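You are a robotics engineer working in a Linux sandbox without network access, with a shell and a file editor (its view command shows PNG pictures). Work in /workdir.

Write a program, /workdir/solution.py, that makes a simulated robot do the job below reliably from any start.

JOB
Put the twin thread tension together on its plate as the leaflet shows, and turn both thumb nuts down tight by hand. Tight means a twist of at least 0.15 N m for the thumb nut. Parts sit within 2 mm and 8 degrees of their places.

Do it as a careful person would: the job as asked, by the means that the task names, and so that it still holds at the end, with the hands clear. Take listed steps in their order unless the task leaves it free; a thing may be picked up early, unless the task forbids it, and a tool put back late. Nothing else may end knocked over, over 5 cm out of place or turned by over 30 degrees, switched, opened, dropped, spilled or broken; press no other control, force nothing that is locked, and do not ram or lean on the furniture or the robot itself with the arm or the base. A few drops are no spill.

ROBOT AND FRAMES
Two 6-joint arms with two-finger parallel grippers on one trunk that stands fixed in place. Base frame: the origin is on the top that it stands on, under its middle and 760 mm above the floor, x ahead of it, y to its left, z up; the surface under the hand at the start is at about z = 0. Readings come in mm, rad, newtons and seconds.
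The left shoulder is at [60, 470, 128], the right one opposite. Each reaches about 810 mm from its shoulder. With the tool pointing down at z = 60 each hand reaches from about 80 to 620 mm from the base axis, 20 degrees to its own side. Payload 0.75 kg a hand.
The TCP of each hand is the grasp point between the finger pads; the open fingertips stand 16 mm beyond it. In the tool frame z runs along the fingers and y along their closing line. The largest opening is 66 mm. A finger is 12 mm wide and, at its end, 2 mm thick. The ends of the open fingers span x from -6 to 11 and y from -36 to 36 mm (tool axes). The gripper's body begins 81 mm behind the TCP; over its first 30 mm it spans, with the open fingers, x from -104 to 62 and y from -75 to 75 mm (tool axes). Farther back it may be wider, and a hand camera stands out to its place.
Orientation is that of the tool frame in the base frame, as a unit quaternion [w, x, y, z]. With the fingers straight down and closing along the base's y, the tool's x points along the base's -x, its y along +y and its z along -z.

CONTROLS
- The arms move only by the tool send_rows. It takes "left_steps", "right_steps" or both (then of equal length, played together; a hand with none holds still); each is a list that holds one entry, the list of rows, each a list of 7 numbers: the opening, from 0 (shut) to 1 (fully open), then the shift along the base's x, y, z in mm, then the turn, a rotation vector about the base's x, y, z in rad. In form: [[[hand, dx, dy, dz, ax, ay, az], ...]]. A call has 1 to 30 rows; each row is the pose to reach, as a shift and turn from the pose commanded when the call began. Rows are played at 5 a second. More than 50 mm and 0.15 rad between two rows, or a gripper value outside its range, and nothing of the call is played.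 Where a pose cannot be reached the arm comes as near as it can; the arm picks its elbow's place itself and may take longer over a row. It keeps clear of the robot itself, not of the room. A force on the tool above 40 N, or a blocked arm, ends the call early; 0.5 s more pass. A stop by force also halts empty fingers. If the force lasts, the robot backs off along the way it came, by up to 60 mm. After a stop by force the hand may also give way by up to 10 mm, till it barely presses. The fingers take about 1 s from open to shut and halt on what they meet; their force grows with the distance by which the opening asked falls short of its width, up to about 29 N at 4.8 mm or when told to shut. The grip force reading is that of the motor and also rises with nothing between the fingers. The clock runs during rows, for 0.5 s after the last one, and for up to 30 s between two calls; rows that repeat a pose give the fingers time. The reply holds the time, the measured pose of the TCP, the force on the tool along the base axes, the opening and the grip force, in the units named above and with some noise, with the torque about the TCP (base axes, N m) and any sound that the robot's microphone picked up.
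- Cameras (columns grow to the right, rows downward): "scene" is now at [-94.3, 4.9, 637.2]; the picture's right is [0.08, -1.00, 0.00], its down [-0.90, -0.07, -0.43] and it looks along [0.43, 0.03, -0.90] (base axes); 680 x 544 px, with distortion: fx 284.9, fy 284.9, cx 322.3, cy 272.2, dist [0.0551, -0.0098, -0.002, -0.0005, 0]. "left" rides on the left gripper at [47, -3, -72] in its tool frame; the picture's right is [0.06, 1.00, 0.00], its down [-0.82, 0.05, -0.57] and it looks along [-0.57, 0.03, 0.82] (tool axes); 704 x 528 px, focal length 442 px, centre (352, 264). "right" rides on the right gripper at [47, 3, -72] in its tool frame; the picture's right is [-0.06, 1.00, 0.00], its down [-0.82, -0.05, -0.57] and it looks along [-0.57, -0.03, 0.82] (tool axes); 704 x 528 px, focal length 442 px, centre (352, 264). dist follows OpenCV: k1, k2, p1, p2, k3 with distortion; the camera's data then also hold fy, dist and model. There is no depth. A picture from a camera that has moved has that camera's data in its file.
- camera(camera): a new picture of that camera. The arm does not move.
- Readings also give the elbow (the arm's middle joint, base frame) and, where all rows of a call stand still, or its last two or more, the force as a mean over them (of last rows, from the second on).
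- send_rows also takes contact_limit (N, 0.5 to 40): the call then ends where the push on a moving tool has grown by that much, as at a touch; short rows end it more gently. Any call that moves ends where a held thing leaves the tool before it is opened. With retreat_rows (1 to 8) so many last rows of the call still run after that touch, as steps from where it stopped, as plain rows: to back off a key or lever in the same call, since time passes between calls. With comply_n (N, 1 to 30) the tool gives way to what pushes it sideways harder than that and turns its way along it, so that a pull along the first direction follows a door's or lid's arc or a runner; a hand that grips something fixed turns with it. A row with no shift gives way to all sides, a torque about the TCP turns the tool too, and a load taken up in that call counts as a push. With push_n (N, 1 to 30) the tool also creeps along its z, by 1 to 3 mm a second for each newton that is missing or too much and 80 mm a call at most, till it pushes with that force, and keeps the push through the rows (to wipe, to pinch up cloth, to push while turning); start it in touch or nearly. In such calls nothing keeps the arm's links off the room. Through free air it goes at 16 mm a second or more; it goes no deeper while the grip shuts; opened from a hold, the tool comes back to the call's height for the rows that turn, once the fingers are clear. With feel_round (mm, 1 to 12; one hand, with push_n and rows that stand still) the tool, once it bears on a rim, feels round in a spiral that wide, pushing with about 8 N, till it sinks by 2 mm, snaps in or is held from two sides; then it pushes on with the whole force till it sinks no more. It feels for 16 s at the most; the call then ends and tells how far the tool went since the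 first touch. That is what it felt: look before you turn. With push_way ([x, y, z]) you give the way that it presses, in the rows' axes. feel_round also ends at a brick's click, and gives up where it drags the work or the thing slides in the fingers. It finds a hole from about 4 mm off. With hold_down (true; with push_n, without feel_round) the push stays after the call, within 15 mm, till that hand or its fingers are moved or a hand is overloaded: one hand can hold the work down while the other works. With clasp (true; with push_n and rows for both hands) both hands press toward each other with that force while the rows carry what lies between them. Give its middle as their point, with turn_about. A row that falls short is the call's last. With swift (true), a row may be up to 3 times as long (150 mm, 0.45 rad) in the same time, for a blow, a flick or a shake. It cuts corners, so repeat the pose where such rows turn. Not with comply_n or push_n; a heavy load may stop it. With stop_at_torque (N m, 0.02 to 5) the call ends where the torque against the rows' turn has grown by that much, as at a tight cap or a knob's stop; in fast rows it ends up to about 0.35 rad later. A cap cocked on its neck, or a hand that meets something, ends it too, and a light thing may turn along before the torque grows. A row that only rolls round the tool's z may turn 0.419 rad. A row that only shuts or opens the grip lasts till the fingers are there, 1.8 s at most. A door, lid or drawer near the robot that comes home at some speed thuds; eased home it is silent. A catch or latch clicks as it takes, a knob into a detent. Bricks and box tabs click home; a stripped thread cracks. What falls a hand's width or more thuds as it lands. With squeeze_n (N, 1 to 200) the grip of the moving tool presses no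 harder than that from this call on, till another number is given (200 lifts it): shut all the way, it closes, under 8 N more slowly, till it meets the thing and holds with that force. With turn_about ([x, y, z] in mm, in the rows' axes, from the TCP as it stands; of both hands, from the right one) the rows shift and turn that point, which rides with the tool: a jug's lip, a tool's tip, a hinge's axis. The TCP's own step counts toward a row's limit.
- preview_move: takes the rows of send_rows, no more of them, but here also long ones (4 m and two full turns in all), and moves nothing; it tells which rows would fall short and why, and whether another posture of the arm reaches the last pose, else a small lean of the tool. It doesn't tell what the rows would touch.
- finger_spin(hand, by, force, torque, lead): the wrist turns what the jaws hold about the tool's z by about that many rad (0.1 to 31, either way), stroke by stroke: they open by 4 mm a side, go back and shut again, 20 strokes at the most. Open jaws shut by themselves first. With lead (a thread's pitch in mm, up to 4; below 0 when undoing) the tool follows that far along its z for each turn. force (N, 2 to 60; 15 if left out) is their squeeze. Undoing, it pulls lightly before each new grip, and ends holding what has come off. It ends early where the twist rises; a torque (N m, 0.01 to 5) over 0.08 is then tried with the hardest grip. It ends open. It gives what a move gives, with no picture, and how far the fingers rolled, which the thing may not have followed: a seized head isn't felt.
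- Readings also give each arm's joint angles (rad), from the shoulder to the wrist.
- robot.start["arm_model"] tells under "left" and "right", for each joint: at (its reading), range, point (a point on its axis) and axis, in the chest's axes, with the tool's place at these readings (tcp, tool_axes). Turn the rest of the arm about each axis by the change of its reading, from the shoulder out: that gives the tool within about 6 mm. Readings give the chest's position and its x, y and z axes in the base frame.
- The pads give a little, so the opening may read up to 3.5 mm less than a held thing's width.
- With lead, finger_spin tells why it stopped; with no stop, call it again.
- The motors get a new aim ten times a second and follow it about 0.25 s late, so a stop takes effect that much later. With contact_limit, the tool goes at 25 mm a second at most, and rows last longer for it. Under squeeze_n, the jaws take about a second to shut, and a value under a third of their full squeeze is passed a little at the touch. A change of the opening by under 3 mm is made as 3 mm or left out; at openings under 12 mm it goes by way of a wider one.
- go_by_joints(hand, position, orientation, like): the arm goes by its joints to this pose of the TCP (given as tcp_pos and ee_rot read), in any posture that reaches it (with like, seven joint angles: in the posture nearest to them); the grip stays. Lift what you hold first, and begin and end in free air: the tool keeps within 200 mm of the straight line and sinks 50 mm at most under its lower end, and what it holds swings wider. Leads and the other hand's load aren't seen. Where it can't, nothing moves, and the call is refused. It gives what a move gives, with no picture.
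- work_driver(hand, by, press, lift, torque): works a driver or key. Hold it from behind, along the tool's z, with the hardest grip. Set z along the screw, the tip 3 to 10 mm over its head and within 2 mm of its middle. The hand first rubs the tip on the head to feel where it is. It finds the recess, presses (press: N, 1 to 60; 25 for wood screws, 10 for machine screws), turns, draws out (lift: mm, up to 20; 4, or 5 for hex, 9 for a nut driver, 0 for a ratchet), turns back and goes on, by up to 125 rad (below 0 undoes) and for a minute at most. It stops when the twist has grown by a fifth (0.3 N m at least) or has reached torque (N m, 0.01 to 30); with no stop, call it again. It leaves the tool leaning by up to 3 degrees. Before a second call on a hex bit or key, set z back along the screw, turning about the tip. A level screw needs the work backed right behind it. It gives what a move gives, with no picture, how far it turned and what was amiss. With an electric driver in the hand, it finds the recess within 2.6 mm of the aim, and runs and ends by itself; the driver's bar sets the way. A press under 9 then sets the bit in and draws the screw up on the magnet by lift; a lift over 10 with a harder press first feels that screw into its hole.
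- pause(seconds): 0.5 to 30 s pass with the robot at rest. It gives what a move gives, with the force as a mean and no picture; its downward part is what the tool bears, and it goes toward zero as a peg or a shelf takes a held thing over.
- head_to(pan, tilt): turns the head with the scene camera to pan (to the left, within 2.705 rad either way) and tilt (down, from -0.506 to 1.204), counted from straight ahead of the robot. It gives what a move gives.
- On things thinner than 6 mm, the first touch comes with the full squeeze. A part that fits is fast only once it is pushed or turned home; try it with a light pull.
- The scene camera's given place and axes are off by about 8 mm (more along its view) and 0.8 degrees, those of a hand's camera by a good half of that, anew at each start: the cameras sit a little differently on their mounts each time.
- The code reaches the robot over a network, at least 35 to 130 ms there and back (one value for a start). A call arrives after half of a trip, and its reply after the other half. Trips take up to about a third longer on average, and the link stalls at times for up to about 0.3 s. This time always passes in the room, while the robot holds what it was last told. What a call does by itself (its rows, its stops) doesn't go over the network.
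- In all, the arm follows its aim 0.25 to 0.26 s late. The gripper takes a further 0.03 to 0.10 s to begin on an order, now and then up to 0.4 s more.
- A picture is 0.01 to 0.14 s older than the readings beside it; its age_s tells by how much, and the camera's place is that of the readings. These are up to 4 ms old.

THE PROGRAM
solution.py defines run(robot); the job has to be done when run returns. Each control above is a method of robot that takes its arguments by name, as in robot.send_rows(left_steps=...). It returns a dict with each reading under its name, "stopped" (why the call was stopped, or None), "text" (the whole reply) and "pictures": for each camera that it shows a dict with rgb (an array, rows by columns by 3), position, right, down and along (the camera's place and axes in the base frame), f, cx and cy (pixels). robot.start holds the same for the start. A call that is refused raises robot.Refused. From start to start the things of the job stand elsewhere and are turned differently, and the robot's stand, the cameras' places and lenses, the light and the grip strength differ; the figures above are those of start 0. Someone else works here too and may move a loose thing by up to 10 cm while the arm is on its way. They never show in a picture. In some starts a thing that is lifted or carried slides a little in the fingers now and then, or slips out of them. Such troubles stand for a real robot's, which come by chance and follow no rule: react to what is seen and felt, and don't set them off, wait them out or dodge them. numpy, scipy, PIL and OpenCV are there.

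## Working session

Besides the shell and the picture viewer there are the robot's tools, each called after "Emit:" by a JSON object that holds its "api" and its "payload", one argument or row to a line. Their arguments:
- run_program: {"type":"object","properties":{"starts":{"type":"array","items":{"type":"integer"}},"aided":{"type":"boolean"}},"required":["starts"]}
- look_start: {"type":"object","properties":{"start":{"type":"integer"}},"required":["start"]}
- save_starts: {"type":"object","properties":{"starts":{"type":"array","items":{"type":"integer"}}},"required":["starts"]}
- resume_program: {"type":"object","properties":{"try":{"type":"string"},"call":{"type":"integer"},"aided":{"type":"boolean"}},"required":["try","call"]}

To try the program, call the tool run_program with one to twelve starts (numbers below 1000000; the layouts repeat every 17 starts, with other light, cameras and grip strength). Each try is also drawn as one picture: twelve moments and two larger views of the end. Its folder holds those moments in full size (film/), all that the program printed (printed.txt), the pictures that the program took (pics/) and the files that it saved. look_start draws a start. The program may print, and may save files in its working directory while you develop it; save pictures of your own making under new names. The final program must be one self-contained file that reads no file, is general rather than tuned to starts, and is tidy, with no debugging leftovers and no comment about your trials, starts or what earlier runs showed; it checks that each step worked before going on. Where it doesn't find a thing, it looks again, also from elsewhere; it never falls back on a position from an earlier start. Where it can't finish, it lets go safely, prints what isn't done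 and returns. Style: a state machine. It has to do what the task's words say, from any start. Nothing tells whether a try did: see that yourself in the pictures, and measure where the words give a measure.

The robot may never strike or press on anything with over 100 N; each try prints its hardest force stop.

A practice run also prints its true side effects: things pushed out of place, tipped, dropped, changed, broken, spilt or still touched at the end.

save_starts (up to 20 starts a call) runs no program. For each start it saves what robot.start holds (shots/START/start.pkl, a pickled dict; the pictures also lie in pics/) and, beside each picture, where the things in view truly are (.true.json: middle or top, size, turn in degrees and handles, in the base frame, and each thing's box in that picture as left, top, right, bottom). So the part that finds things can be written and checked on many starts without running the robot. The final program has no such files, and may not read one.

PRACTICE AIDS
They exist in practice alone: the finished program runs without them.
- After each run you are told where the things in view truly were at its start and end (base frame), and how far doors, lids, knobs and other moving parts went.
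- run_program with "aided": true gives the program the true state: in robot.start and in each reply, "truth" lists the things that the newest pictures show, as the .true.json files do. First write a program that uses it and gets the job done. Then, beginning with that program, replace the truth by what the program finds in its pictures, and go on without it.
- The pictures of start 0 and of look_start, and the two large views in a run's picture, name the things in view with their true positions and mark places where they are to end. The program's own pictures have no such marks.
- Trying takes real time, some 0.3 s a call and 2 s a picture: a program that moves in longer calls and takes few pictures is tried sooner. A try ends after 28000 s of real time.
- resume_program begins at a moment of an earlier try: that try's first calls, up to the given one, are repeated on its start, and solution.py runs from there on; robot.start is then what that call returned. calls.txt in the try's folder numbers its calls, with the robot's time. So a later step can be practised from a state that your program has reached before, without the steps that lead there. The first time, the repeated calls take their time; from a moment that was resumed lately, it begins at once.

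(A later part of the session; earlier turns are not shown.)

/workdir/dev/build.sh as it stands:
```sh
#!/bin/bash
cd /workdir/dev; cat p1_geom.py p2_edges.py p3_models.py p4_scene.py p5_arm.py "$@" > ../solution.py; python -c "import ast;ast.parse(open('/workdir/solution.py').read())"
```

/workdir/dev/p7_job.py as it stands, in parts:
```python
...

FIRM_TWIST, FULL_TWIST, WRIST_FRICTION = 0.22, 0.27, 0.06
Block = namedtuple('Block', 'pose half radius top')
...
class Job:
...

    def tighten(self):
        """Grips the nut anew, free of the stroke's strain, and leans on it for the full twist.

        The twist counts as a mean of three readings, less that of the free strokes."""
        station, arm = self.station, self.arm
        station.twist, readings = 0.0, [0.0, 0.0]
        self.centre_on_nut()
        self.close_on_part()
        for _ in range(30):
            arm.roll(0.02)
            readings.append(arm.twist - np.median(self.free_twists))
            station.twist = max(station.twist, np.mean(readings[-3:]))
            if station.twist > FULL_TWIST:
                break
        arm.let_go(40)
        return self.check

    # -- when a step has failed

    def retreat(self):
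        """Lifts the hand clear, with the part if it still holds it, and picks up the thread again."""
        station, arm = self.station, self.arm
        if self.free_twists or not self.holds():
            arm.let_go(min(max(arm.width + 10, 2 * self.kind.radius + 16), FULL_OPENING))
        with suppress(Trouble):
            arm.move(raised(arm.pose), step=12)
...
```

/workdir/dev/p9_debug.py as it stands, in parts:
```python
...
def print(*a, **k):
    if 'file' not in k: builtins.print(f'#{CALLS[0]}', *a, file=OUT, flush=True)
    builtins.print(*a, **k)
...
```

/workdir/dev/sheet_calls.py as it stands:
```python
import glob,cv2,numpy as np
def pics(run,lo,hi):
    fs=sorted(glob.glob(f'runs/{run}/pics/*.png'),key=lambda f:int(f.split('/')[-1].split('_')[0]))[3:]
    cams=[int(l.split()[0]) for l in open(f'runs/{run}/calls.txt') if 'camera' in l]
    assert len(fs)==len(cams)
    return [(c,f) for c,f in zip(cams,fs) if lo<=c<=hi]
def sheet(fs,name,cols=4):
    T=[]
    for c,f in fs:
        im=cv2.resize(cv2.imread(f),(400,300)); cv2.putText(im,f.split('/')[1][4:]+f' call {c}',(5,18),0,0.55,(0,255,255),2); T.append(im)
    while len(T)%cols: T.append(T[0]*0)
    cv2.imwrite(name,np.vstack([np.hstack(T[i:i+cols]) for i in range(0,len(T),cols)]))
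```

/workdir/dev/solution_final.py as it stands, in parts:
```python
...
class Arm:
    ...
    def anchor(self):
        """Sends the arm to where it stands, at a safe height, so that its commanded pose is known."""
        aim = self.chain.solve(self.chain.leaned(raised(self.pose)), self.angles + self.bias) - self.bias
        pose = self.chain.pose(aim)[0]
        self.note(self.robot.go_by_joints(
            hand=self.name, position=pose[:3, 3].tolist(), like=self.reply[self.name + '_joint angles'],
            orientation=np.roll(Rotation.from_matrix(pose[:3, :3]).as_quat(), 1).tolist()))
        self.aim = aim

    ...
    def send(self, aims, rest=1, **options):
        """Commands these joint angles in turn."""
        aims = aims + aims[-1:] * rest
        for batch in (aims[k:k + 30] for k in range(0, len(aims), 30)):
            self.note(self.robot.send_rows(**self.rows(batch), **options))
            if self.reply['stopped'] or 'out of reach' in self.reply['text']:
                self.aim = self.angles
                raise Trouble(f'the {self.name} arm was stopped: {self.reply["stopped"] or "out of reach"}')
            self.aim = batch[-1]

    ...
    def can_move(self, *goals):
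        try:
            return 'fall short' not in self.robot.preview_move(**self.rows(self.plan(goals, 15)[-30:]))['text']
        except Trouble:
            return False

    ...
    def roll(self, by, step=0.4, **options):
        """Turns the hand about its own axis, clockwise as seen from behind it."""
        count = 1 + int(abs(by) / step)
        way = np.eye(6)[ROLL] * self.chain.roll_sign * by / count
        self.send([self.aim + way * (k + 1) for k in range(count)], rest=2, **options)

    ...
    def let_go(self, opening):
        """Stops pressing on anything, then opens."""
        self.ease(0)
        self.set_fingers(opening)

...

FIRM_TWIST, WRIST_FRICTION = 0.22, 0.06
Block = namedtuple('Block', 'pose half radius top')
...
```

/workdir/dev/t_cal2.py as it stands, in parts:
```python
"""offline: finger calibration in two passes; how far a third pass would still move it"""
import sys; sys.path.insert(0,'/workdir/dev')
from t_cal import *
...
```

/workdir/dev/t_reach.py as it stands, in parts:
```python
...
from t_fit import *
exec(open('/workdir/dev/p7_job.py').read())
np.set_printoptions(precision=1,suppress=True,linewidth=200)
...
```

Emit:
{"api": "run_program", "payload": {
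  "starts": [124,125,126,128,129,130,131,132,133,134,135,136],
  "aided": false
}}

```text
start 124: the program ran to its end; ended at 1142 s after 625 calls; force stops 0; side effects: none; picture: runs/039_start124/film.png
truly, at the start (base frame, mm): felt pad middle [268.0, 154.0, 24.0], turned -102.0 degrees; tension disc middle [283.0, 222.0, 24.0], turned -102.0 degrees; tension disc middle [336.0, 139.0, 24.0], turned -102.0 degrees; tension spring middle [351.0, 207.0, 33.0], turned -102.0 degrees; felt pad middle [332.0, -276.0, 24.0], turned -80.0 degrees; tension disc middle [250.0, -219.0, 24.0], turned -80.0 degrees; tension disc middle [319.0, -207.0, 24.0], turned -80.0 degrees; tension spring middle [263.0, -288.0, 33.0], turned -80.0 degrees; thumb nut middle [301.0, 305.0, 8.0], turned 85.0 degrees; thumb nut middle [93.0, -340.0, 8.0], turned 176.0 degrees; peg board middle [310.0, 180.0, 14.0], turned -102.0 degrees; leaflet middle [525.0, 36.0, 133.0], turned -94.0 degrees; peg board middle [291.0, -247.0, 14.0], turned -80.0 degrees
truly, at the end (base frame, mm): felt pad middle [280.0, -34.0, 48.0], turned 43.0 degrees; tension disc middle [280.0, -34.0, 56.0], turned -2.0 degrees; tension disc middle [280.0, -34.0, 52.0], turned -12.0 degrees; tension spring middle [280.0, -34.0, 69.0], turned -12.0 degrees; felt pad middle [280.0, -106.0, 48.0], turned -166.0 degrees; tension disc middle [279.0, -106.0, 56.0], turned -133.0 degrees; tension disc middle [279.0, -106.0, 52.0], turned -166.0 degrees; tension spring middle [279.0, -106.0, 69.0], turned -88.0 degrees; thumb nut middle [280.0, -34.0, 87.0], turned 154.0 degrees; thumb nut middle [93.0, -340.0, 8.0], turned 176.0 degrees; peg board middle [291.0, -247.0, 14.0], turned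 -80.0 degrees; peg board middle [310.0, 180.0, 14.0], turned -103.0 degrees; large red heel lift middle [237.0, -730.0, 23.0], turned -90.0 degrees; leaflet middle [449.0, -740.0, 133.0], turned -90.0 degrees
left thumb nut: the fingers did not close on it
left thumb nut: it is not home
left thumb nut: the fingers did not close on it
left thumb nut: it is not home
left thumb nut: the fingers did not close on it
left thumb nut: it is not home
left thumb nut: the fingers did not close on it
left thumb nut: it is not home
left thumb nut: the fingers did not close on it
Not done: a thumb nut is not turned down tight on the left stud.
Not done: a thumb nut is not turned down tight on the right stud.

start 125: the program ran to its end; ended at 1238 s after 670 calls; force stops 0; side effects: none; picture: runs/039_start125/film.png
truly, at the start (base frame, mm): felt pad middle [92.0, 172.0, 24.0], turned -81.0 degrees; tension disc middle [81.0, 241.0, 24.0], turned -81.0 degrees; tension disc middle [162.0, 183.0, 24.0], turned -81.0 degrees; tension spring middle [150.0, 252.0, 33.0], turned -81.0 degrees; felt pad middle [218.0, -216.0, 24.0], turned -81.0 degrees; tension disc middle [138.0, -158.0, 24.0], turned -81.0 degrees; tension disc middle [207.0, -147.0, 24.0], turned -81.0 degrees; tension spring middle [149.0, -227.0, 33.0], turned -81.0 degrees; thumb nut middle [288.0, 151.0, 8.0], turned -94.0 degrees; thumb nut middle [305.0, -343.0, 8.0], turned 73.0 degrees; leaflet middle [451.0, -21.0, 133.0], turned -97.0 degrees; peg board middle [178.0, -187.0, 14.0], turned -81.0 degrees; peg board middle [121.0, 212.0, 14.0], turned -81.0 degrees
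truly, at the end (base frame, mm): felt pad middle [230.0, 66.0, 48.0], turned 39.0 degrees; tension disc middle [230.0, 66.0, 56.0], turned 45.0 degrees; tension disc middle [230.0, 67.0, 52.0], turned -44.0 degrees; tension spring middle [230.0, 66.0, 69.0], turned -24.0 degrees; felt pad middle [230.0, -6.0, 48.0], turned -139.0 degrees; tension disc middle [230.0, -6.0, 56.0], turned 132.0 degrees; tension disc middle [230.0, -6.0, 52.0], turned -138.0 degrees; tension spring middle [230.0, -6.0, 69.0], turned -160.0 degrees; thumb nut middle [230.0, 66.0, 87.0], turned -47.0 degrees; thumb nut middle [230.0, -6.0, 87.0], turned -51.0 degrees; peg board middle [121.0, 212.0, 14.0], turned -81.0 degrees; peg board middle [178.0, -187.0, 14.0], turned -81.0 degrees; large red heel lift middle [187.0, -630.0, 23.0], turned -90.0 degrees; leaflet middle [399.0, -640.0, 133.0], turned -90.0 degrees; large brown heel lift middle [185.0, -720.0, 23.0], turned -90.0 degrees; lift board middle [188.0, -720.0, 10.0], turned -90.0 degrees
Done: the nuts are tight at 0.28 and 0.29 N m.

start 126: the program ran to its end; ended at 1254 s after 642 calls; force stops 0; side effects: none; picture: runs/039_start126/film.png
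truly, at the start (base frame, mm): felt pad middle [155.0, 216.0, 24.0], turned -85.0 degrees; tension disc middle [149.0, 286.0, 24.0], turned -85.0 degrees; tension disc middle [225.0, 222.0, 24.0], turned -85.0 degrees; tension spring middle [219.0, 291.0, 33.0], turned -85.0 degrees; felt pad middle [262.0, -271.0, 24.0], turned -113.0 degrees; tension disc middle [225.0, -179.0, 24.0], turned -113.0 degrees; tension disc middle [289.0, -206.0, 24.0], turned -113.0 degrees; tension spring middle [198.0, -244.0, 33.0], turned -113.0 degrees; thumb nut middle [30.0, 294.0, 8.0], turned 90.0 degrees; thumb nut middle [89.0, -217.0, 8.0], turned -49.0 degrees; leaflet middle [479.0, 141.0, 133.0], turned -84.0 degrees; peg board middle [187.0, 254.0, 14.0], turned -85.0 degrees; peg board middle [243.0, -225.0, 14.0], turned -113.0 degrees
truly, at the end (base frame, mm): felt pad middle [230.0, 66.0, 48.0], turned 40.0 degrees; tension disc middle [230.0, 66.0, 56.0], turned 39.0 degrees; tension disc middle [230.0, 66.0, 52.0], turned -4.0 degrees; tension spring middle [230.0, 66.0, 69.0], turned -2.0 degrees; felt pad middle [230.0, -6.0, 48.0], turned 164.0 degrees; tension disc middle [230.0, -6.0, 56.0], turned 134.0 degrees; tension disc middle [230.0, -6.0, 52.0], turned 159.0 degrees; tension spring middle [230.0, -6.0, 69.0], turned -177.0 degrees; thumb nut middle [230.0, 66.0, 87.0], turned 143.0 degrees; thumb nut middle [230.0, -6.0, 87.0], turned 165.0 degrees; peg board middle [187.0, 254.0, 14.0], turned -85.0 degrees; peg board middle [244.0, -225.0, 14.0], turned -113.0 degrees; large red heel lift middle [187.0, -630.0, 23.0], turned -90.0 degrees; leaflet middle [399.0, -640.0, 133.0], turned -90.0 degrees; leaflet middle [479.0, 141.0, 133.0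], turned -84.0 degrees; large brown heel lift middle [185.0, -720.0, 23.0], turned -90.0 degrees
right thumb nut: it is not where it was expected
Done: the nuts are tight at 0.28 and 0.28 N m.

start 128: the program ran to its end; ended at 1113 s after 597 calls; force stops 0; side effects: none; picture: runs/039_start128/film.png
truly, at the start (base frame, mm): felt pad middle [199.0, 189.0, 24.0], turned -81.0 degrees; tension disc middle [188.0, 258.0, 24.0], turned -81.0 degrees; tension disc middle [269.0, 201.0, 24.0], turned -81.0 degrees; tension spring middle [257.0, 270.0, 33.0], turned -81.0 degrees; felt pad middle [203.0, -235.0, 24.0], turned -90.0 degrees; tension disc middle [133.0, -165.0, 24.0], turned -90.0 degrees; tension disc middle [203.0, -165.0, 24.0], turned -90.0 degrees; tension spring middle [133.0, -235.0, 33.0], turned -90.0 degrees; thumb nut middle [30.0, 159.0, 8.0], turned 148.0 degrees; thumb nut middle [258.0, -358.0, 8.0], turned 68.0 degrees; leaflet middle [462.0, 31.0, 133.0], turned -84.0 degrees; peg board middle [228.0, 230.0, 14.0], turned -81.0 degrees; peg board middle [168.0, -200.0, 14.0], turned -90.0 degrees
truly, at the end (base frame, mm): felt pad middle [230.0, 16.0, 48.0], turned 47.0 degrees; tension disc middle [230.0, 16.0, 56.0], turned 39.0 degrees; tension disc middle [230.0, 16.0, 52.0], turned 9.0 degrees; tension spring middle [230.0, 16.0, 69.0], turned 9.0 degrees; felt pad middle [230.0, -57.0, 48.0], turned -139.0 degrees; tension disc middle [230.0, -56.0, 56.0], turned 137.0 degrees; tension disc middle [230.0, -56.0, 52.0], turned -133.0 degrees; tension spring middle [230.0, -56.0, 69.0], turned -170.0 degrees; thumb nut middle [230.0, 16.0, 87.0], turned 129.0 degrees; thumb nut middle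 [258.0, -358.0, 8.0], turned 68.0 degrees; peg board middle [229.0, 229.0, 14.0], turned -80.0 degrees; peg board middle [168.0, -201.0, 14.0], turned -90.0 degrees; large red heel lift middle [187.0, -680.0, 23.0], turned -90.0 degrees; leaflet middle [399.0, -690.0, 133.0], turned -90.0 degrees; leaflet middle [462.0, 31.0, 133.0], turned -84.0 degrees; lift board middle [188.0, -770.0, 10.0], turned -90.0 degrees
left thumb nut: the fingers did not close on it
left thumb nut: it is not home
left thumb nut: the fingers did not close on it
left thumb nut: it is not home
left thumb nut: the fingers did not close on it
left thumb nut: it is not home
left thumb nut: the fingers did not close on it
left thumb nut: it is not home
left thumb nut: the fingers did not close on it
Not done: a thumb nut is not turned down tight on the left stud.
Not done: a thumb nut is not turned down tight on the right stud.

start 129: the program ran to its end; ended at 1178 s after 619 calls; force stops 0; side effects: none; picture: runs/039_start129/film.png
truly, at the start (base frame, mm): felt pad middle [173.0, 158.0, 24.0], turned -93.0 degrees; tension disc middle [176.0, 228.0, 24.0], turned -93.0 degrees; tension disc middle [243.0, 155.0, 24.0], turned -93.0 degrees; tension spring middle [246.0, 225.0, 33.0], turned -93.0 degrees; felt pad middle [288.0, -284.0, 24.0], turned -73.0 degrees; tension disc middle [200.0, -237.0, 24.0], turned -73.0 degrees; tension disc middle [267.0, -217.0, 24.0], turned -73.0 degrees; tension spring middle [221.0, -304.0, 33.0], turned -73.0 degrees; thumb nut middle [322.0, 235.0, 8.0], turned -177.0 degrees; thumb nut middle [195.0, -374.0, 8.0], turned -173.0 degrees; leaflet middle [499.0, -140.0, 133.0], turned -103.0 degrees; peg board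 middle [209.0, 191.0, 14.0], turned -93.0 degrees; peg board middle [244.0, -260.0, 14.0], turned -73.0 degrees
truly, at the end (base frame, mm): felt pad middle [280.0, 16.0, 48.0], turned 45.0 degrees; tension disc middle [280.0, 16.0, 56.0], turned 42.0 degrees; tension disc middle [280.0, 16.0, 52.0], turned -45.0 degrees; tension spring middle [280.0, 16.0, 69.0], turned -38.0 degrees; felt pad middle [280.0, -56.0, 48.0], turned -145.0 degrees; tension disc middle [280.0, -56.0, 56.0], turned 135.0 degrees; tension disc middle [280.0, -56.0, 52.0], turned -134.0 degrees; tension spring middle [280.0, -56.0, 69.0], turned -95.0 degrees; thumb nut middle [280.0, 16.0, 87.0], turned -142.0 degrees; thumb nut middle [195.0, -374.0, 8.0], turned -173.0 degrees; peg board middle [244.0, -261.0, 14.0], turned -73.0 degrees; peg board middle [210.0, 191.0, 14.0], turned -93.0 degrees; large red heel lift middle [237.0, -680.0, 23.0], turned -90.0 degrees; leaflet middle [499.0, -140.0, 133.0], turned -103.0 degrees; leaflet middle [449.0, -690.0, 133.0], turned -90.0 degrees; large brown heel lift middle [235.0, -770.0, 23.0], turned -90.0 degrees
right tension disc: the right arm was stopped: stopped in row 7 (right hand): the held thing left the tool; the commanded pose is now the measured one
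left thumb nut: the fingers did not close on it
left thumb nut: it is not home
left thumb nut: the fingers did not close on it
left thumb nut: it is not home
left thumb nut: the fingers did not close on it
left thumb nut: it is not home
left thumb nut: the fingers did not close on it
left thumb nut: it is not home
left thumb nut: the fingers did not close on it
Not done: a thumb nut is not turned down tight on the left stud.
Not done: a thumb nut is not turned down tight on the right stud.

start 130: the program ran to its end; ended at 1104 s after 605 calls; force stops 0; side effects: none; picture: runs/039_start130/film.png
truly, at the start (base frame, mm): felt pad middle [123.0, 106.0, 24.0], turned -114.0 degrees; tension disc middle [152.0, 170.0, 24.0], turned -114.0 degrees; tension disc middle [187.0, 77.0, 24.0], turned -114.0 degrees; tension spring middle [216.0, 141.0, 33.0], turned -114.0 degrees; felt pad middle [225.0, -279.0, 24.0], turned -76.0 degrees; tension disc middle [140.0, -229.0, 24.0], turned -76.0 degrees; tension disc middle [208.0, -212.0, 24.0], turned -76.0 degrees; tension spring middle [157.0, -296.0, 33.0], turned -76.0 degrees; thumb nut middle [147.0, 299.0, 8.0], turned -74.0 degrees; thumb nut middle [310.0, -380.0, 8.0], turned -96.0 degrees; leaflet middle [537.0, -117.0, 133.0], turned -78.0 degrees; peg board middle [169.0, 124.0, 14.0], turned -114.0 degrees; peg board middle [183.0, -254.0, 14.0], turned -76.0 degrees
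truly, at the end (base frame, mm): felt pad middle [280.0, -34.0, 48.0], turned -45.0 degrees; tension disc middle [280.0, -34.0, 56.0], turned -39.0 degrees; tension disc middle [280.0, -34.0, 52.0], turned -39.0 degrees; tension spring middle [280.0, -34.0, 69.0], turned -37.0 degrees; felt pad middle [280.0, -106.0, 48.0], turned -140.0 degrees; tension disc middle [280.0, -106.0, 56.0], turned -134.0 degrees; tension disc middle [279.0, -106.0, 52.0], turned -135.0 degrees; tension spring middle [280.0, -106.0, 69.0], turned -99.0 degrees; thumb nut middle [280.0, -34.0, 87.0], turned -44.0 degrees; thumb nut middle [310.0, -380.0, 8.0], turned -96.0 degrees; peg board middle [183.0, -253.0, 14.0], turned -76.0 degrees; peg board middle [169.0, 124.0, 14.0], turned -114.0 degrees; large red heel lift middle [237.0, -730.0, 23.0], turned -90.0 degrees; leaflet middle [537.0, -117.0, 133.0], turned -78.0 degrees; leaflet middle [449.0, -740.0, 133.0], turned -90.0 degrees
left thumb nut: the fingers did not close on it
left thumb nut: it is not home
left thumb nut: the fingers did not close on it
left thumb nut: it is not home
left thumb nut: the fingers did not close on it
left thumb nut: it is not home
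left thumb nut: the fingers did not close on it
left thumb nut: it is not home
left thumb nut: the fingers did not close on it
Not done: a thumb nut is not turned down tight on the left stud.
Not done: a thumb nut is not turned down tight on the right stud.

start 131: the program ran to its end; ended at 1102 s after 591 calls; force stops 0; side effects: none; picture: runs/039_start131/film.png
truly, at the start (base frame, mm): felt pad middle [201.0, 144.0, 24.0], turned -113.0 degrees; tension disc middle [228.0, 208.0, 24.0], turned -113.0 degrees; tension disc middle [265.0, 116.0, 24.0], turned -113.0 degrees; tension spring middle [292.0, 181.0, 33.0], turned -113.0 degrees; felt pad middle [319.0, -286.0, 24.0], turned -90.0 degrees; tension disc middle [250.0, -216.0, 24.0], turned -90.0 degrees; tension disc middle [320.0, -216.0, 24.0], turned -90.0 degrees; tension spring middle [249.0, -286.0, 33.0], turned -90.0 degrees; thumb nut middle [119.0, 259.0, 8.0], turned 92.0 degrees; thumb nut middle [45.0, -283.0, 8.0], turned 160.0 degrees; peg board middle [246.0, 162.0, 14.0], turned -113.0 degrees; peg board middle [285.0, -251.0, 14.0], turned -90.0 degrees; leaflet middle [521.0, -35.0, 133.0], turned -102.0 degrees
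truly, at the end (base frame, mm): felt pad middle [281.0, -34.0, 48.0], turned -48.0 degrees; tension disc middle [280.0, -34.0, 56.0], turned -44.0 degrees; tension disc middle [280.0, -34.0, 52.0], turned -43.0 degrees; tension spring middle [280.0, -34.0, 69.0], turned -22.0 degrees; felt pad middle [280.0, -106.0, 48.0], turned 174.0 degrees; tension disc middle [280.0, -106.0, 56.0], turned -139.0 degrees; tension disc middle [280.0, -106.0, 52.0], turned -168.0 degrees; tension spring middle [280.0, -106.0, 69.0], turned -103.0 degrees; thumb nut middle [280.0, -34.0, 87.0], turned 100.0 degrees; thumb nut middle [45.0, -283.0, 8.0], turned 160.0 degrees; peg board middle [285.0, -251.0, 14.0], turned -90.0 degrees; peg board middle [246.0, 162.0, 14.0], turned -113.0 degrees; large red heel lift middle [237.0, -730.0, 23.0], turned -90.0 degrees; leaflet middle [449.0, -740.0, 133.0], turned -90.0 degrees
left thumb nut: it did not go onto the stud
left thumb nut: the fingers did not close on it
left thumb nut: it is not home
left thumb nut: the fingers did not close on it
left thumb nut: it is not home
left thumb nut: the fingers did not close on it
left thumb nut: it is not home
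left thumb nut: the fingers did not close on it
left thumb nut: it is not home
Not done: a thumb nut is not turned down tight on the left stud.
Not done: a thumb nut is not turned down tight on the right stud.

start 132: the program ran to its end; ended at 1249 s after 661 calls; force stops 0; side effects: none; picture: runs/039_start132/film.png
truly, at the start (base frame, mm): felt pad middle [219.0, 263.0, 24.0], turned -104.0 degrees; tension disc middle [236.0, 331.0, 24.0], turned -104.0 degrees; tension disc middle [287.0, 247.0, 24.0], turned -104.0 degrees; tension spring middle [304.0, 315.0, 33.0], turned -104.0 degrees; felt pad middle [312.0, -207.0, 24.0], turned -105.0 degrees; tension disc middle [263.0, -121.0, 24.0], turned -105.0 degrees; tension disc middle [330.0, -139.0, 24.0], turned -105.0 degrees; tension spring middle [244.0, -188.0, 33.0], turned -105.0 degrees; thumb nut middle [162.0, 123.0, 8.0], turned -88.0 degrees; thumb nut middle [68.0, -247.0, 8.0], turned 87.0 degrees; peg board middle [261.0, 289.0, 14.0], turned -104.0 degrees; leaflet middle [521.0, 83.0, 133.0], turned -96.0 degrees; peg board middle [287.0, -164.0, 14.0], turned -105.0 degrees
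truly, at the end (base frame, mm): felt pad middle [280.0, 65.0, 48.0], turned -48.0 degrees; tension disc middle [280.0, 66.0, 56.0], turned -126.0 degrees; tension disc middle [280.0, 66.0, 52.0], turned -31.0 degrees; tension spring middle [280.0, 66.0, 69.0], turned -15.0 degrees; felt pad middle [280.0, -6.0, 48.0], turned 154.0 degrees; tension disc middle [280.0, -6.0, 56.0], turned 134.0 degrees; tension disc middle [280.0, -6.0, 52.0], turned 154.0 degrees; tension spring middle [280.0, -6.0, 69.0], turned 177.0 degrees; thumb nut middle [280.0, 66.0, 87.0], turned 9.0 degrees; thumb nut middle [280.0, -6.0, 87.0], turned -34.0 degrees; peg board middle [262.0, 288.0, 14.0], turned -104.0 degrees; peg board middle [287.0, -164.0, 14.0], turned -105.0 degrees; large red heel lift middle [237.0, -630.0, 23.0], turned -90.0 degrees; leaflet middle [449.0, -640.0, 133.0], turned -90.0 degrees; large brown heel lift middle [235.0, -720.0, 23.0], turned -90.0 degrees; lift board middle [238.0, -720.0, 10.0], turned -90.0 degrees
Done: the nuts are tight at 0.28 and 0.29 N m.

start 133: the program ran to its end; ended at 1352 s after 750 calls; force stops 0; side effects: none; picture: runs/039_start133/film.png
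truly, at the start (base frame, mm): felt pad middle [50.0, 235.0, 24.0], turned -129.0 degrees; tension disc middle [94.0, 289.0, 24.0], turned -129.0 degrees; tension disc middle [104.0, 191.0, 24.0], turned -129.0 degrees; tension spring middle [149.0, 245.0, 33.0], turned -129.0 degrees; felt pad middle [249.0, -237.0, 24.0], turned -83.0 degrees; tension disc middle [171.0, -176.0, 24.0], turned -83.0 degrees; tension disc middle [240.0, -168.0, 24.0], turned -83.0 degrees; tension spring middle [179.0, -246.0, 33.0], turned -83.0 degrees; thumb nut middle [274.0, 430.0, 8.0], turned 49.0 degrees; thumb nut middle [165.0, -346.0, 8.0], turned 169.0 degrees; leaflet middle [489.0, -60.0, 133.0], turned -79.0 degrees; peg board middle [210.0, -207.0, 14.0], turned -83.0 degrees; peg board middle [99.0, 240.0, 14.0], turned -129.0 degrees
truly, at the end (base frame, mm): felt pad middle [230.0, 65.0, 48.0], turned -51.0 degrees; tension disc middle [230.0, 66.0, 56.0], turned -47.0 degrees; tension disc middle [230.0, 66.0, 52.0], turned -47.0 degrees; tension spring middle [230.0, 66.0, 69.0], turned -42.0 degrees; felt pad middle [230.0, -6.0, 48.0], turned 174.0 degrees; tension disc middle [230.0, -6.0, 56.0], turned -140.0 degrees; tension disc middle [230.0, -6.0, 52.0], turned 173.0 degrees; tension spring middle [230.0, -6.0, 69.0], turned -175.0 degrees; thumb nut middle [230.0, 66.0, 87.0], turned 176.0 degrees; thumb nut middle [230.0, -6.0, 87.0], turned 63.0 degrees; peg board middle [210.0, -206.0, 14.0], turned -83.0 degrees; peg board middle [99.0, 240.0, 14.0], turned -129.0 degrees; large red heel lift middle [187.0, -630.0, 23.0], turned -90.0 degrees; leaflet middle [399.0, -640.0, 133.0], turned -90.0 degrees; large brown heel lift middle [185.0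, -720.0, 23.0], turned -90.0 degrees; lift board middle [188.0, -720.0, 10.0], turned -90.0 degrees
right thumb nut: it did not go onto the stud
right thumb nut: the fingers did not close on it
right thumb nut: it is not home
right thumb nut: the fingers did not close on it
right thumb nut: it is not home
right thumb nut: the fingers did not close on it
right thumb nut: it is not home
right thumb nut: the fingers did not close on it
right thumb nut: it is not home
Not done: a thumb nut is not turned down tight on the right stud.

start 134: the program ran to its end; ended at 1096 s after 596 calls; force stops 0; side effects: none; picture: runs/039_start134/film.png
truly, at the start (base frame, mm): felt pad middle [198.0, 152.0, 24.0], turned -74.0 degrees; tension disc middle [178.0, 219.0, 24.0], turned -74.0 degrees; tension disc middle [265.0, 172.0, 24.0], turned -74.0 degrees; tension spring middle [246.0, 239.0, 33.0], turned -74.0 degrees; felt pad middle [171.0, -294.0, 24.0], turned -119.0 degrees; tension disc middle [143.0, -199.0, 24.0], turned -119.0 degrees; tension disc middle [205.0, -232.0, 24.0], turned -119.0 degrees; tension spring middle [110.0, -260.0, 33.0], turned -119.0 degrees; thumb nut middle [185.0, 309.0, 8.0], turned -31.0 degrees; thumb nut middle [258.0, -376.0, 8.0], turned 141.0 degrees; leaflet middle [507.0, -86.0, 133.0], turned -92.0 degrees; peg board middle [222.0, 195.0, 14.0], turned -74.0 degrees; peg board middle [157.0, -246.0, 14.0], turned -119.0 degrees
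truly, at the end (base frame, mm): felt pad middle [230.0, 16.0, 48.0], turned 45.0 degrees; tension disc middle [230.0, 16.0, 56.0], turned 2.0 degrees; tension disc middle [230.0, 16.0, 52.0], turned 16.0 degrees; tension spring middle [230.0, 16.0, 69.0], turned 9.0 degrees; felt pad middle [230.0, -56.0, 48.0], turned -136.0 degrees; tension disc middle [230.0, -56.0, 56.0], turned 137.0 degrees; tension disc middle [230.0, -56.0, 52.0], turned -132.0 degrees; tension spring middle [230.0, -56.0, 69.0], turned -176.0 degrees; thumb nut middle [230.0, 16.0, 87.0], turned -27.0 degrees; thumb nut middle [258.0, -376.0, 8.0], turned 141.0 degrees; peg board middle [157.0, -246.0, 14.0], turned -119.0 degrees; peg board middle [222.0, 195.0, 14.0], turned -73.0 degrees; large red heel lift middle [187.0, -680.0, 23.0], turned -90.0 degrees; leaflet middle [399.0, -690.0, 133.0], turned -90.0 degrees; leaflet middle [507.0, -86.0, 133.0], turned -92.0 degrees; large brown heel lift middle [185.0, -770.0, 23.0], turned -90.0 degrees
left thumb nut: the fingers did not close on it
left thumb nut: it is not home
left thumb nut: the fingers did not close on it
left thumb nut: it is not home
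left thumb nut: the fingers did not close on it
left thumb nut: it is not home
left thumb nut: the fingers did not close on it
left thumb nut: it is not home
left thumb nut: the left arm was stopped: stopped in row 4 (left hand): the held thing left the tool; the commanded pose is now the measured one
Not done: a thumb nut is not turned down tight on the left stud.
Not done: a thumb nut is not turned down tight on the right stud.

start 135: the program ran to its end; ended at 1118 s after 598 calls; force stops 0; side effects: none; picture: runs/039_start135/film.png
truly, at the start (base frame, mm): felt pad middle [209.0, 157.0, 24.0], turned -83.0 degrees; tension disc middle [200.0, 226.0, 24.0], turned -83.0 degrees; tension disc middle [278.0, 165.0, 24.0], turned -83.0 degrees; tension spring middle [270.0, 234.0, 33.0], turned -83.0 degrees; felt pad middle [201.0, -115.0, 24.0], turned -62.0 degrees; tension disc middle [106.0, -86.0, 24.0], turned -62.0 degrees; tension disc middle [168.0, -53.0, 24.0], turned -62.0 degrees; tension spring middle [139.0, -148.0, 33.0], turned -62.0 degrees; thumb nut middle [126.0, 179.0, 8.0], turned 48.0 degrees; thumb nut middle [208.0, -443.0, 8.0], turned 127.0 degrees; leaflet middle [537.0, -139.0, 133.0], turned -81.0 degrees; peg board middle [239.0, 195.0, 14.0], turned -83.0 degrees; peg board middle [153.0, -100.0, 14.0], turned -62.0 degrees
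truly, at the end (base frame, mm): felt pad middle [280.0, 16.0, 48.0], turned 43.0 degrees; tension disc middle [280.0, 16.0, 56.0], turned 37.0 degrees; tension disc middle [280.0, 16.0, 52.0], turned 44.0 degrees; tension spring middle [280.0, 16.0, 69.0], turned -34.0 degrees; felt pad middle [279.0, -56.0, 48.0], turned -50.0 degrees; tension disc middle [280.0, -57.0, 56.0], turned -119.0 degrees; tension disc middle [280.0, -57.0, 52.0], turned -135.0 degrees; tension spring middle [280.0, -56.0, 69.0], turned -94.0 degrees; thumb nut middle [280.0, 16.0, 87.0], turned 123.0 degrees; thumb nut middle [208.0, -443.0, 8.0], turned 127.0 degrees; peg board middle [239.0, 196.0, 14.0], turned -83.0 degrees; peg board middle [153.0, -100.0, 14.0], turned -62.0 degrees; large red heel lift middle [237.0, -680.0, 23.0], turned -90.0 degrees; leaflet middle [537.0, -139.0, 133.0], turned -81.0 degrees; leaflet middle [449.0, -690.0, 133.0], turned -90.0 degrees
left thumb nut: the fingers did not close on it
left thumb nut: it is not home
left thumb nut: the fingers did not close on it
left thumb nut: it is not home
left thumb nut: the fingers did not close on it
left thumb nut: it is not home
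left thumb nut: the fingers did not close on it
left thumb nut: it is not home
left thumb nut: the fingers did not close on it
Not done: a thumb nut is not turned down tight on the left stud.
Not done: a thumb nut is not turned down tight on the right stud.

start 136: the program ran to its end; ended at 1417 s after 773 calls; force stops 0; side effects: none; picture: runs/039_start136/film.png
truly, at the start (base frame, mm): felt pad middle [163.0, 237.0, 24.0], turned -92.0 degrees; tension disc middle [165.0, 307.0, 24.0], turned -92.0 degrees; tension disc middle [233.0, 235.0, 24.0], turned -92.0 degrees; tension spring middle [235.0, 305.0, 33.0], turned -92.0 degrees; felt pad middle [263.0, -183.0, 24.0], turned -76.0 degrees; tension disc middle [178.0, -133.0, 24.0], turned -76.0 degrees; tension disc middle [246.0, -115.0, 24.0], turned -76.0 degrees; tension spring middle [195.0, -200.0, 33.0], turned -76.0 degrees; thumb nut middle [133.0, 111.0, 8.0], turned 0.0 degrees; thumb nut middle [153.0, -292.0, 8.0], turned 61.0 degrees; leaflet middle [457.0, 20.0, 133.0], turned -99.0 degrees; peg board middle [220.0, -158.0, 14.0], turned -76.0 degrees; peg board middle [199.0, 271.0, 14.0], turned -92.0 degrees
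truly, at the end (base frame, mm): felt pad middle [230.0, 66.0, 48.0], turned 47.0 degrees; tension disc middle [230.0, 66.0, 56.0], turned -43.0 degrees; tension disc middle [230.0, 66.0, 52.0], turned 6.0 degrees; tension spring middle [230.0, 66.0, 69.0], turned 3.0 degrees; felt pad middle [230.0, -6.0, 48.0], turned -165.0 degrees; tension disc middle [230.0, -6.0, 56.0], turned -129.0 degrees; tension disc middle [230.0, -6.0, 52.0], turned 130.0 degrees; tension spring middle [230.0, -6.0, 69.0], turned -94.0 degrees; thumb nut middle [230.0, 66.0, 87.0], turned 88.0 degrees; thumb nut middle [230.0, -6.0, 87.0], turned -71.0 degrees; peg board middle [199.0, 271.0, 14.0], turned -92.0 degrees; peg board middle [221.0, -158.0, 14.0], turned -76.0 degrees; large red heel lift middle [187.0, -630.0, 23.0], turned -90.0 degrees; leaflet middle [399.0, -640.0, 133.0], turned -90.0 degrees; large brown heel lift middle [185.0, -720.0, 23.0], turned -90.0 degrees; lift board middle [188.0, -720.0, 10.0], turned -90.0 degrees
left thumb nut: the fingers did not close on it
left thumb nut: it is not home
left thumb nut: the fingers did not close on it
left thumb nut: it is not home
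left thumb nut: the fingers did not close on it
left thumb nut: it is not home
right thumb nut: it is not where it was expected
Done: the nuts are tight at 0.29 and 0.28 N m.
```

```bash
cd /workdir && cp dev/solution_final.py solution.py && md5sum solution.py && python - <<'EOF'
import sys,re; sys.path.insert(0,'/workdir/dev')
from sheet_calls import *
code={'send_rows':'s','camera':'C','preview_move':'p','head_to':'H','go_by_joints':'G'}
F=[]
for run in ('039_start128','039_start130','039_start135','039_start124'):
    L=[l.split() for l in open(f'runs/{run}/calls.txt')]
    s=''.join(code.get(l[3],'?') for l in L)
    g=s.index('GsG'); c=s.rindex('C',0,g)
    print(run,'camera',c+1,'G',g+1,s[c-12:g+3],[(k+1,round(float(L[k][1])-float(L[k-1][1]),1)) for k in range(c,g)])
    F+=pics(run,c+1,c+1)
sheet(F,'dev/v1.png')
EOF
```

```text
9057b98ec39c2259f7c739ee7fe04d19  solution.py
039_start128 camera 421 G 443 ssssCsssssssCsssssssssssssssssssssGsG [(421, 0.0), (422, 2.8), (423, 1.4), (424, 1.4), (425, 1.4), (426, 1.4), (427, 1.4), (428, 1.2), (429, 1.2), (430, 1.9), (431, 1.4), (432, 1.4), (433, 1.4), (434, 1.4), (435, 1.4), (436, 1.5), (437, 1.4), (438, 0.8), (439, 2.2), (440, 0.8), (441, 2.2), (442, 1.4)]
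039_start130 camera 425 G 447 ssssCsssssssCsssssssssssssssssssssGsG [(425, 0.1), (426, 2.5), (427, 1.4), (428, 1.4), (429, 1.4), (430, 1.4), (431, 1.4), (432, 1.4), (433, 1.3), (434, 1.4), (435, 1.4), (436, 1.4), (437, 1.4), (438, 1.2), (439, 1.2), (440, 1.6), (441, 1.4), (442, 0.7), (443, 2.2), (444, 0.8), (445, 2.2), (446, 1.2)]
039_start135 camera 421 G 443 ssssCsssssssCsssssssssssssssssssssGsG [(421, 0.1), (422, 2.7), (423, 1.4), (424, 1.4), (425, 1.4), (426, 1.4), (427, 1.6), (428, 1.4), (429, 1.4), (430, 1.4), (431, 1.5), (432, 1.4), (433, 1.4), (434, 1.4), (435, 1.4), (436, 1.4), (437, 1.6), (438, 0.9), (439, 2.0), (440, 0.8), (441, 2.2), (442, 1.2)]
039_start124 camera 445 G 467 ssssCsssssssCsssssssssssssssssssssGsG [(445, 0.1), (446, 2.8), (447, 1.4), (448, 1.6), (449, 1.3), (450, 1.4), (451, 1.4), (452, 1.4), (453, 1.5), (454, 1.5), (455, 1.4), (456, 1.4), (457, 1.6), (458, 1.6), (459, 1.3), (460, 1.4), (461, 1.4), (462, 0.8), (463, 2.2), (464, 0.8), (465, 2.1), (466, 1.2)]
```

View /workdir/dev/v1.png

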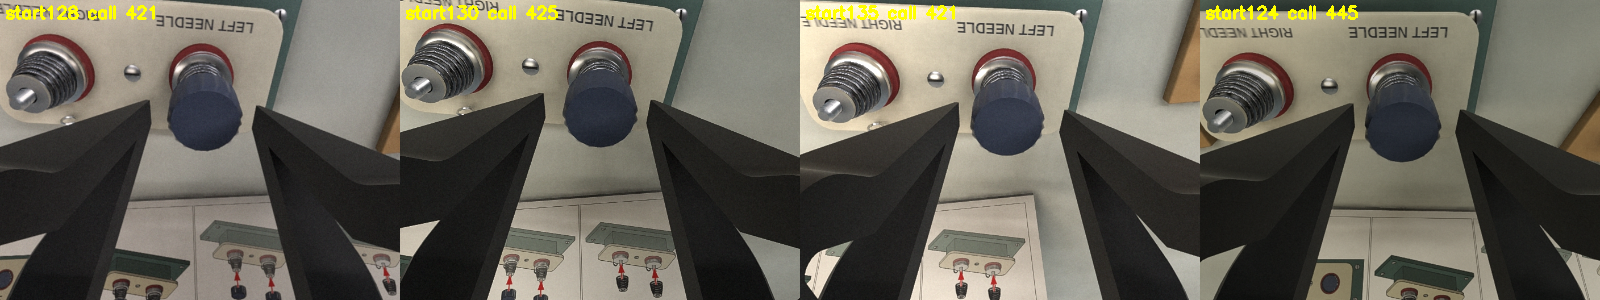

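```bash
cd /workdir && cp dev/p7_job.9057.bak dev/p7_job.py && python - <<'EOF'
p='dev/p7_job.py'; s=open(p).read()
old=s[s.index('    def tighten(self):'):s.index('    # -- when a step has failed')]
new='''    def tighten(self):
        """Leans on the nut for the full twist, or for as much as the fingers hold.

        The twist counts as a mean of three readings, less that of the free strokes."""
        station, arm = self.station, self.arm
        station.twist, readings = 0.0, [0.0, 0.0]
        for _ in range(30):
            arm.roll(0.02)
            readings.append(arm.twist - np.median(self.free_twists))
            station.twist = max(station.twist, np.mean(readings[-3:]))
            if station.twist > FULL_TWIST:
                break
        arm.let_go(40)
        return self.check

'''
s=s.replace(old,new).replace('FIRM_TWIST, WRIST_FRICTION = 0.22, 0.06','FIRM_TWIST, FULL_TWIST, WRIST_FRICTION = 0.22, 0.27, 0.06')
open(p,'w').write(s)
EOF
dev/build.sh p7_job.py && diff dev/solution_final.py solution.py; md5sum solution.py && cp solution.py dev/solution_final3.py
```

```text
799c799
< FIRM_TWIST, WRIST_FRICTION = 0.22, 0.06
---
> FIRM_TWIST, FULL_TWIST, WRIST_FRICTION = 0.22, 0.27, 0.06
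1262,1268c1262,1271
<         """Leans on the nut until the mean of three readings exceeds the free strokes' twist by enough."""
<         station, arm, twists = self.station, self.arm, [0.0, 0.0]
<         for _ in range(24):
<             arm.roll(0.015)
<             twists.append(arm.twist - np.median(self.free_twists))
<             station.twist = np.mean(twists[-3:])
<             if station.twist > FIRM_TWIST:
---
>         """Leans on the nut for the full twist, or for as much as the fingers hold.
> 
>         The twist counts as a mean of three readings, less that of the free strokes."""
>         station, arm = self.station, self.arm
>         station.twist, readings = 0.0, [0.0, 0.0]
>         for _ in range(30):
>             arm.roll(0.02)
>             readings.append(arm.twist - np.median(self.free_twists))
>             station.twist = max(station.twist, np.mean(readings[-3:]))
>             if station.twist > FULL_TWIST:
514aa957bc40c57ebf5f9e7e88f948e0  solution.py
```

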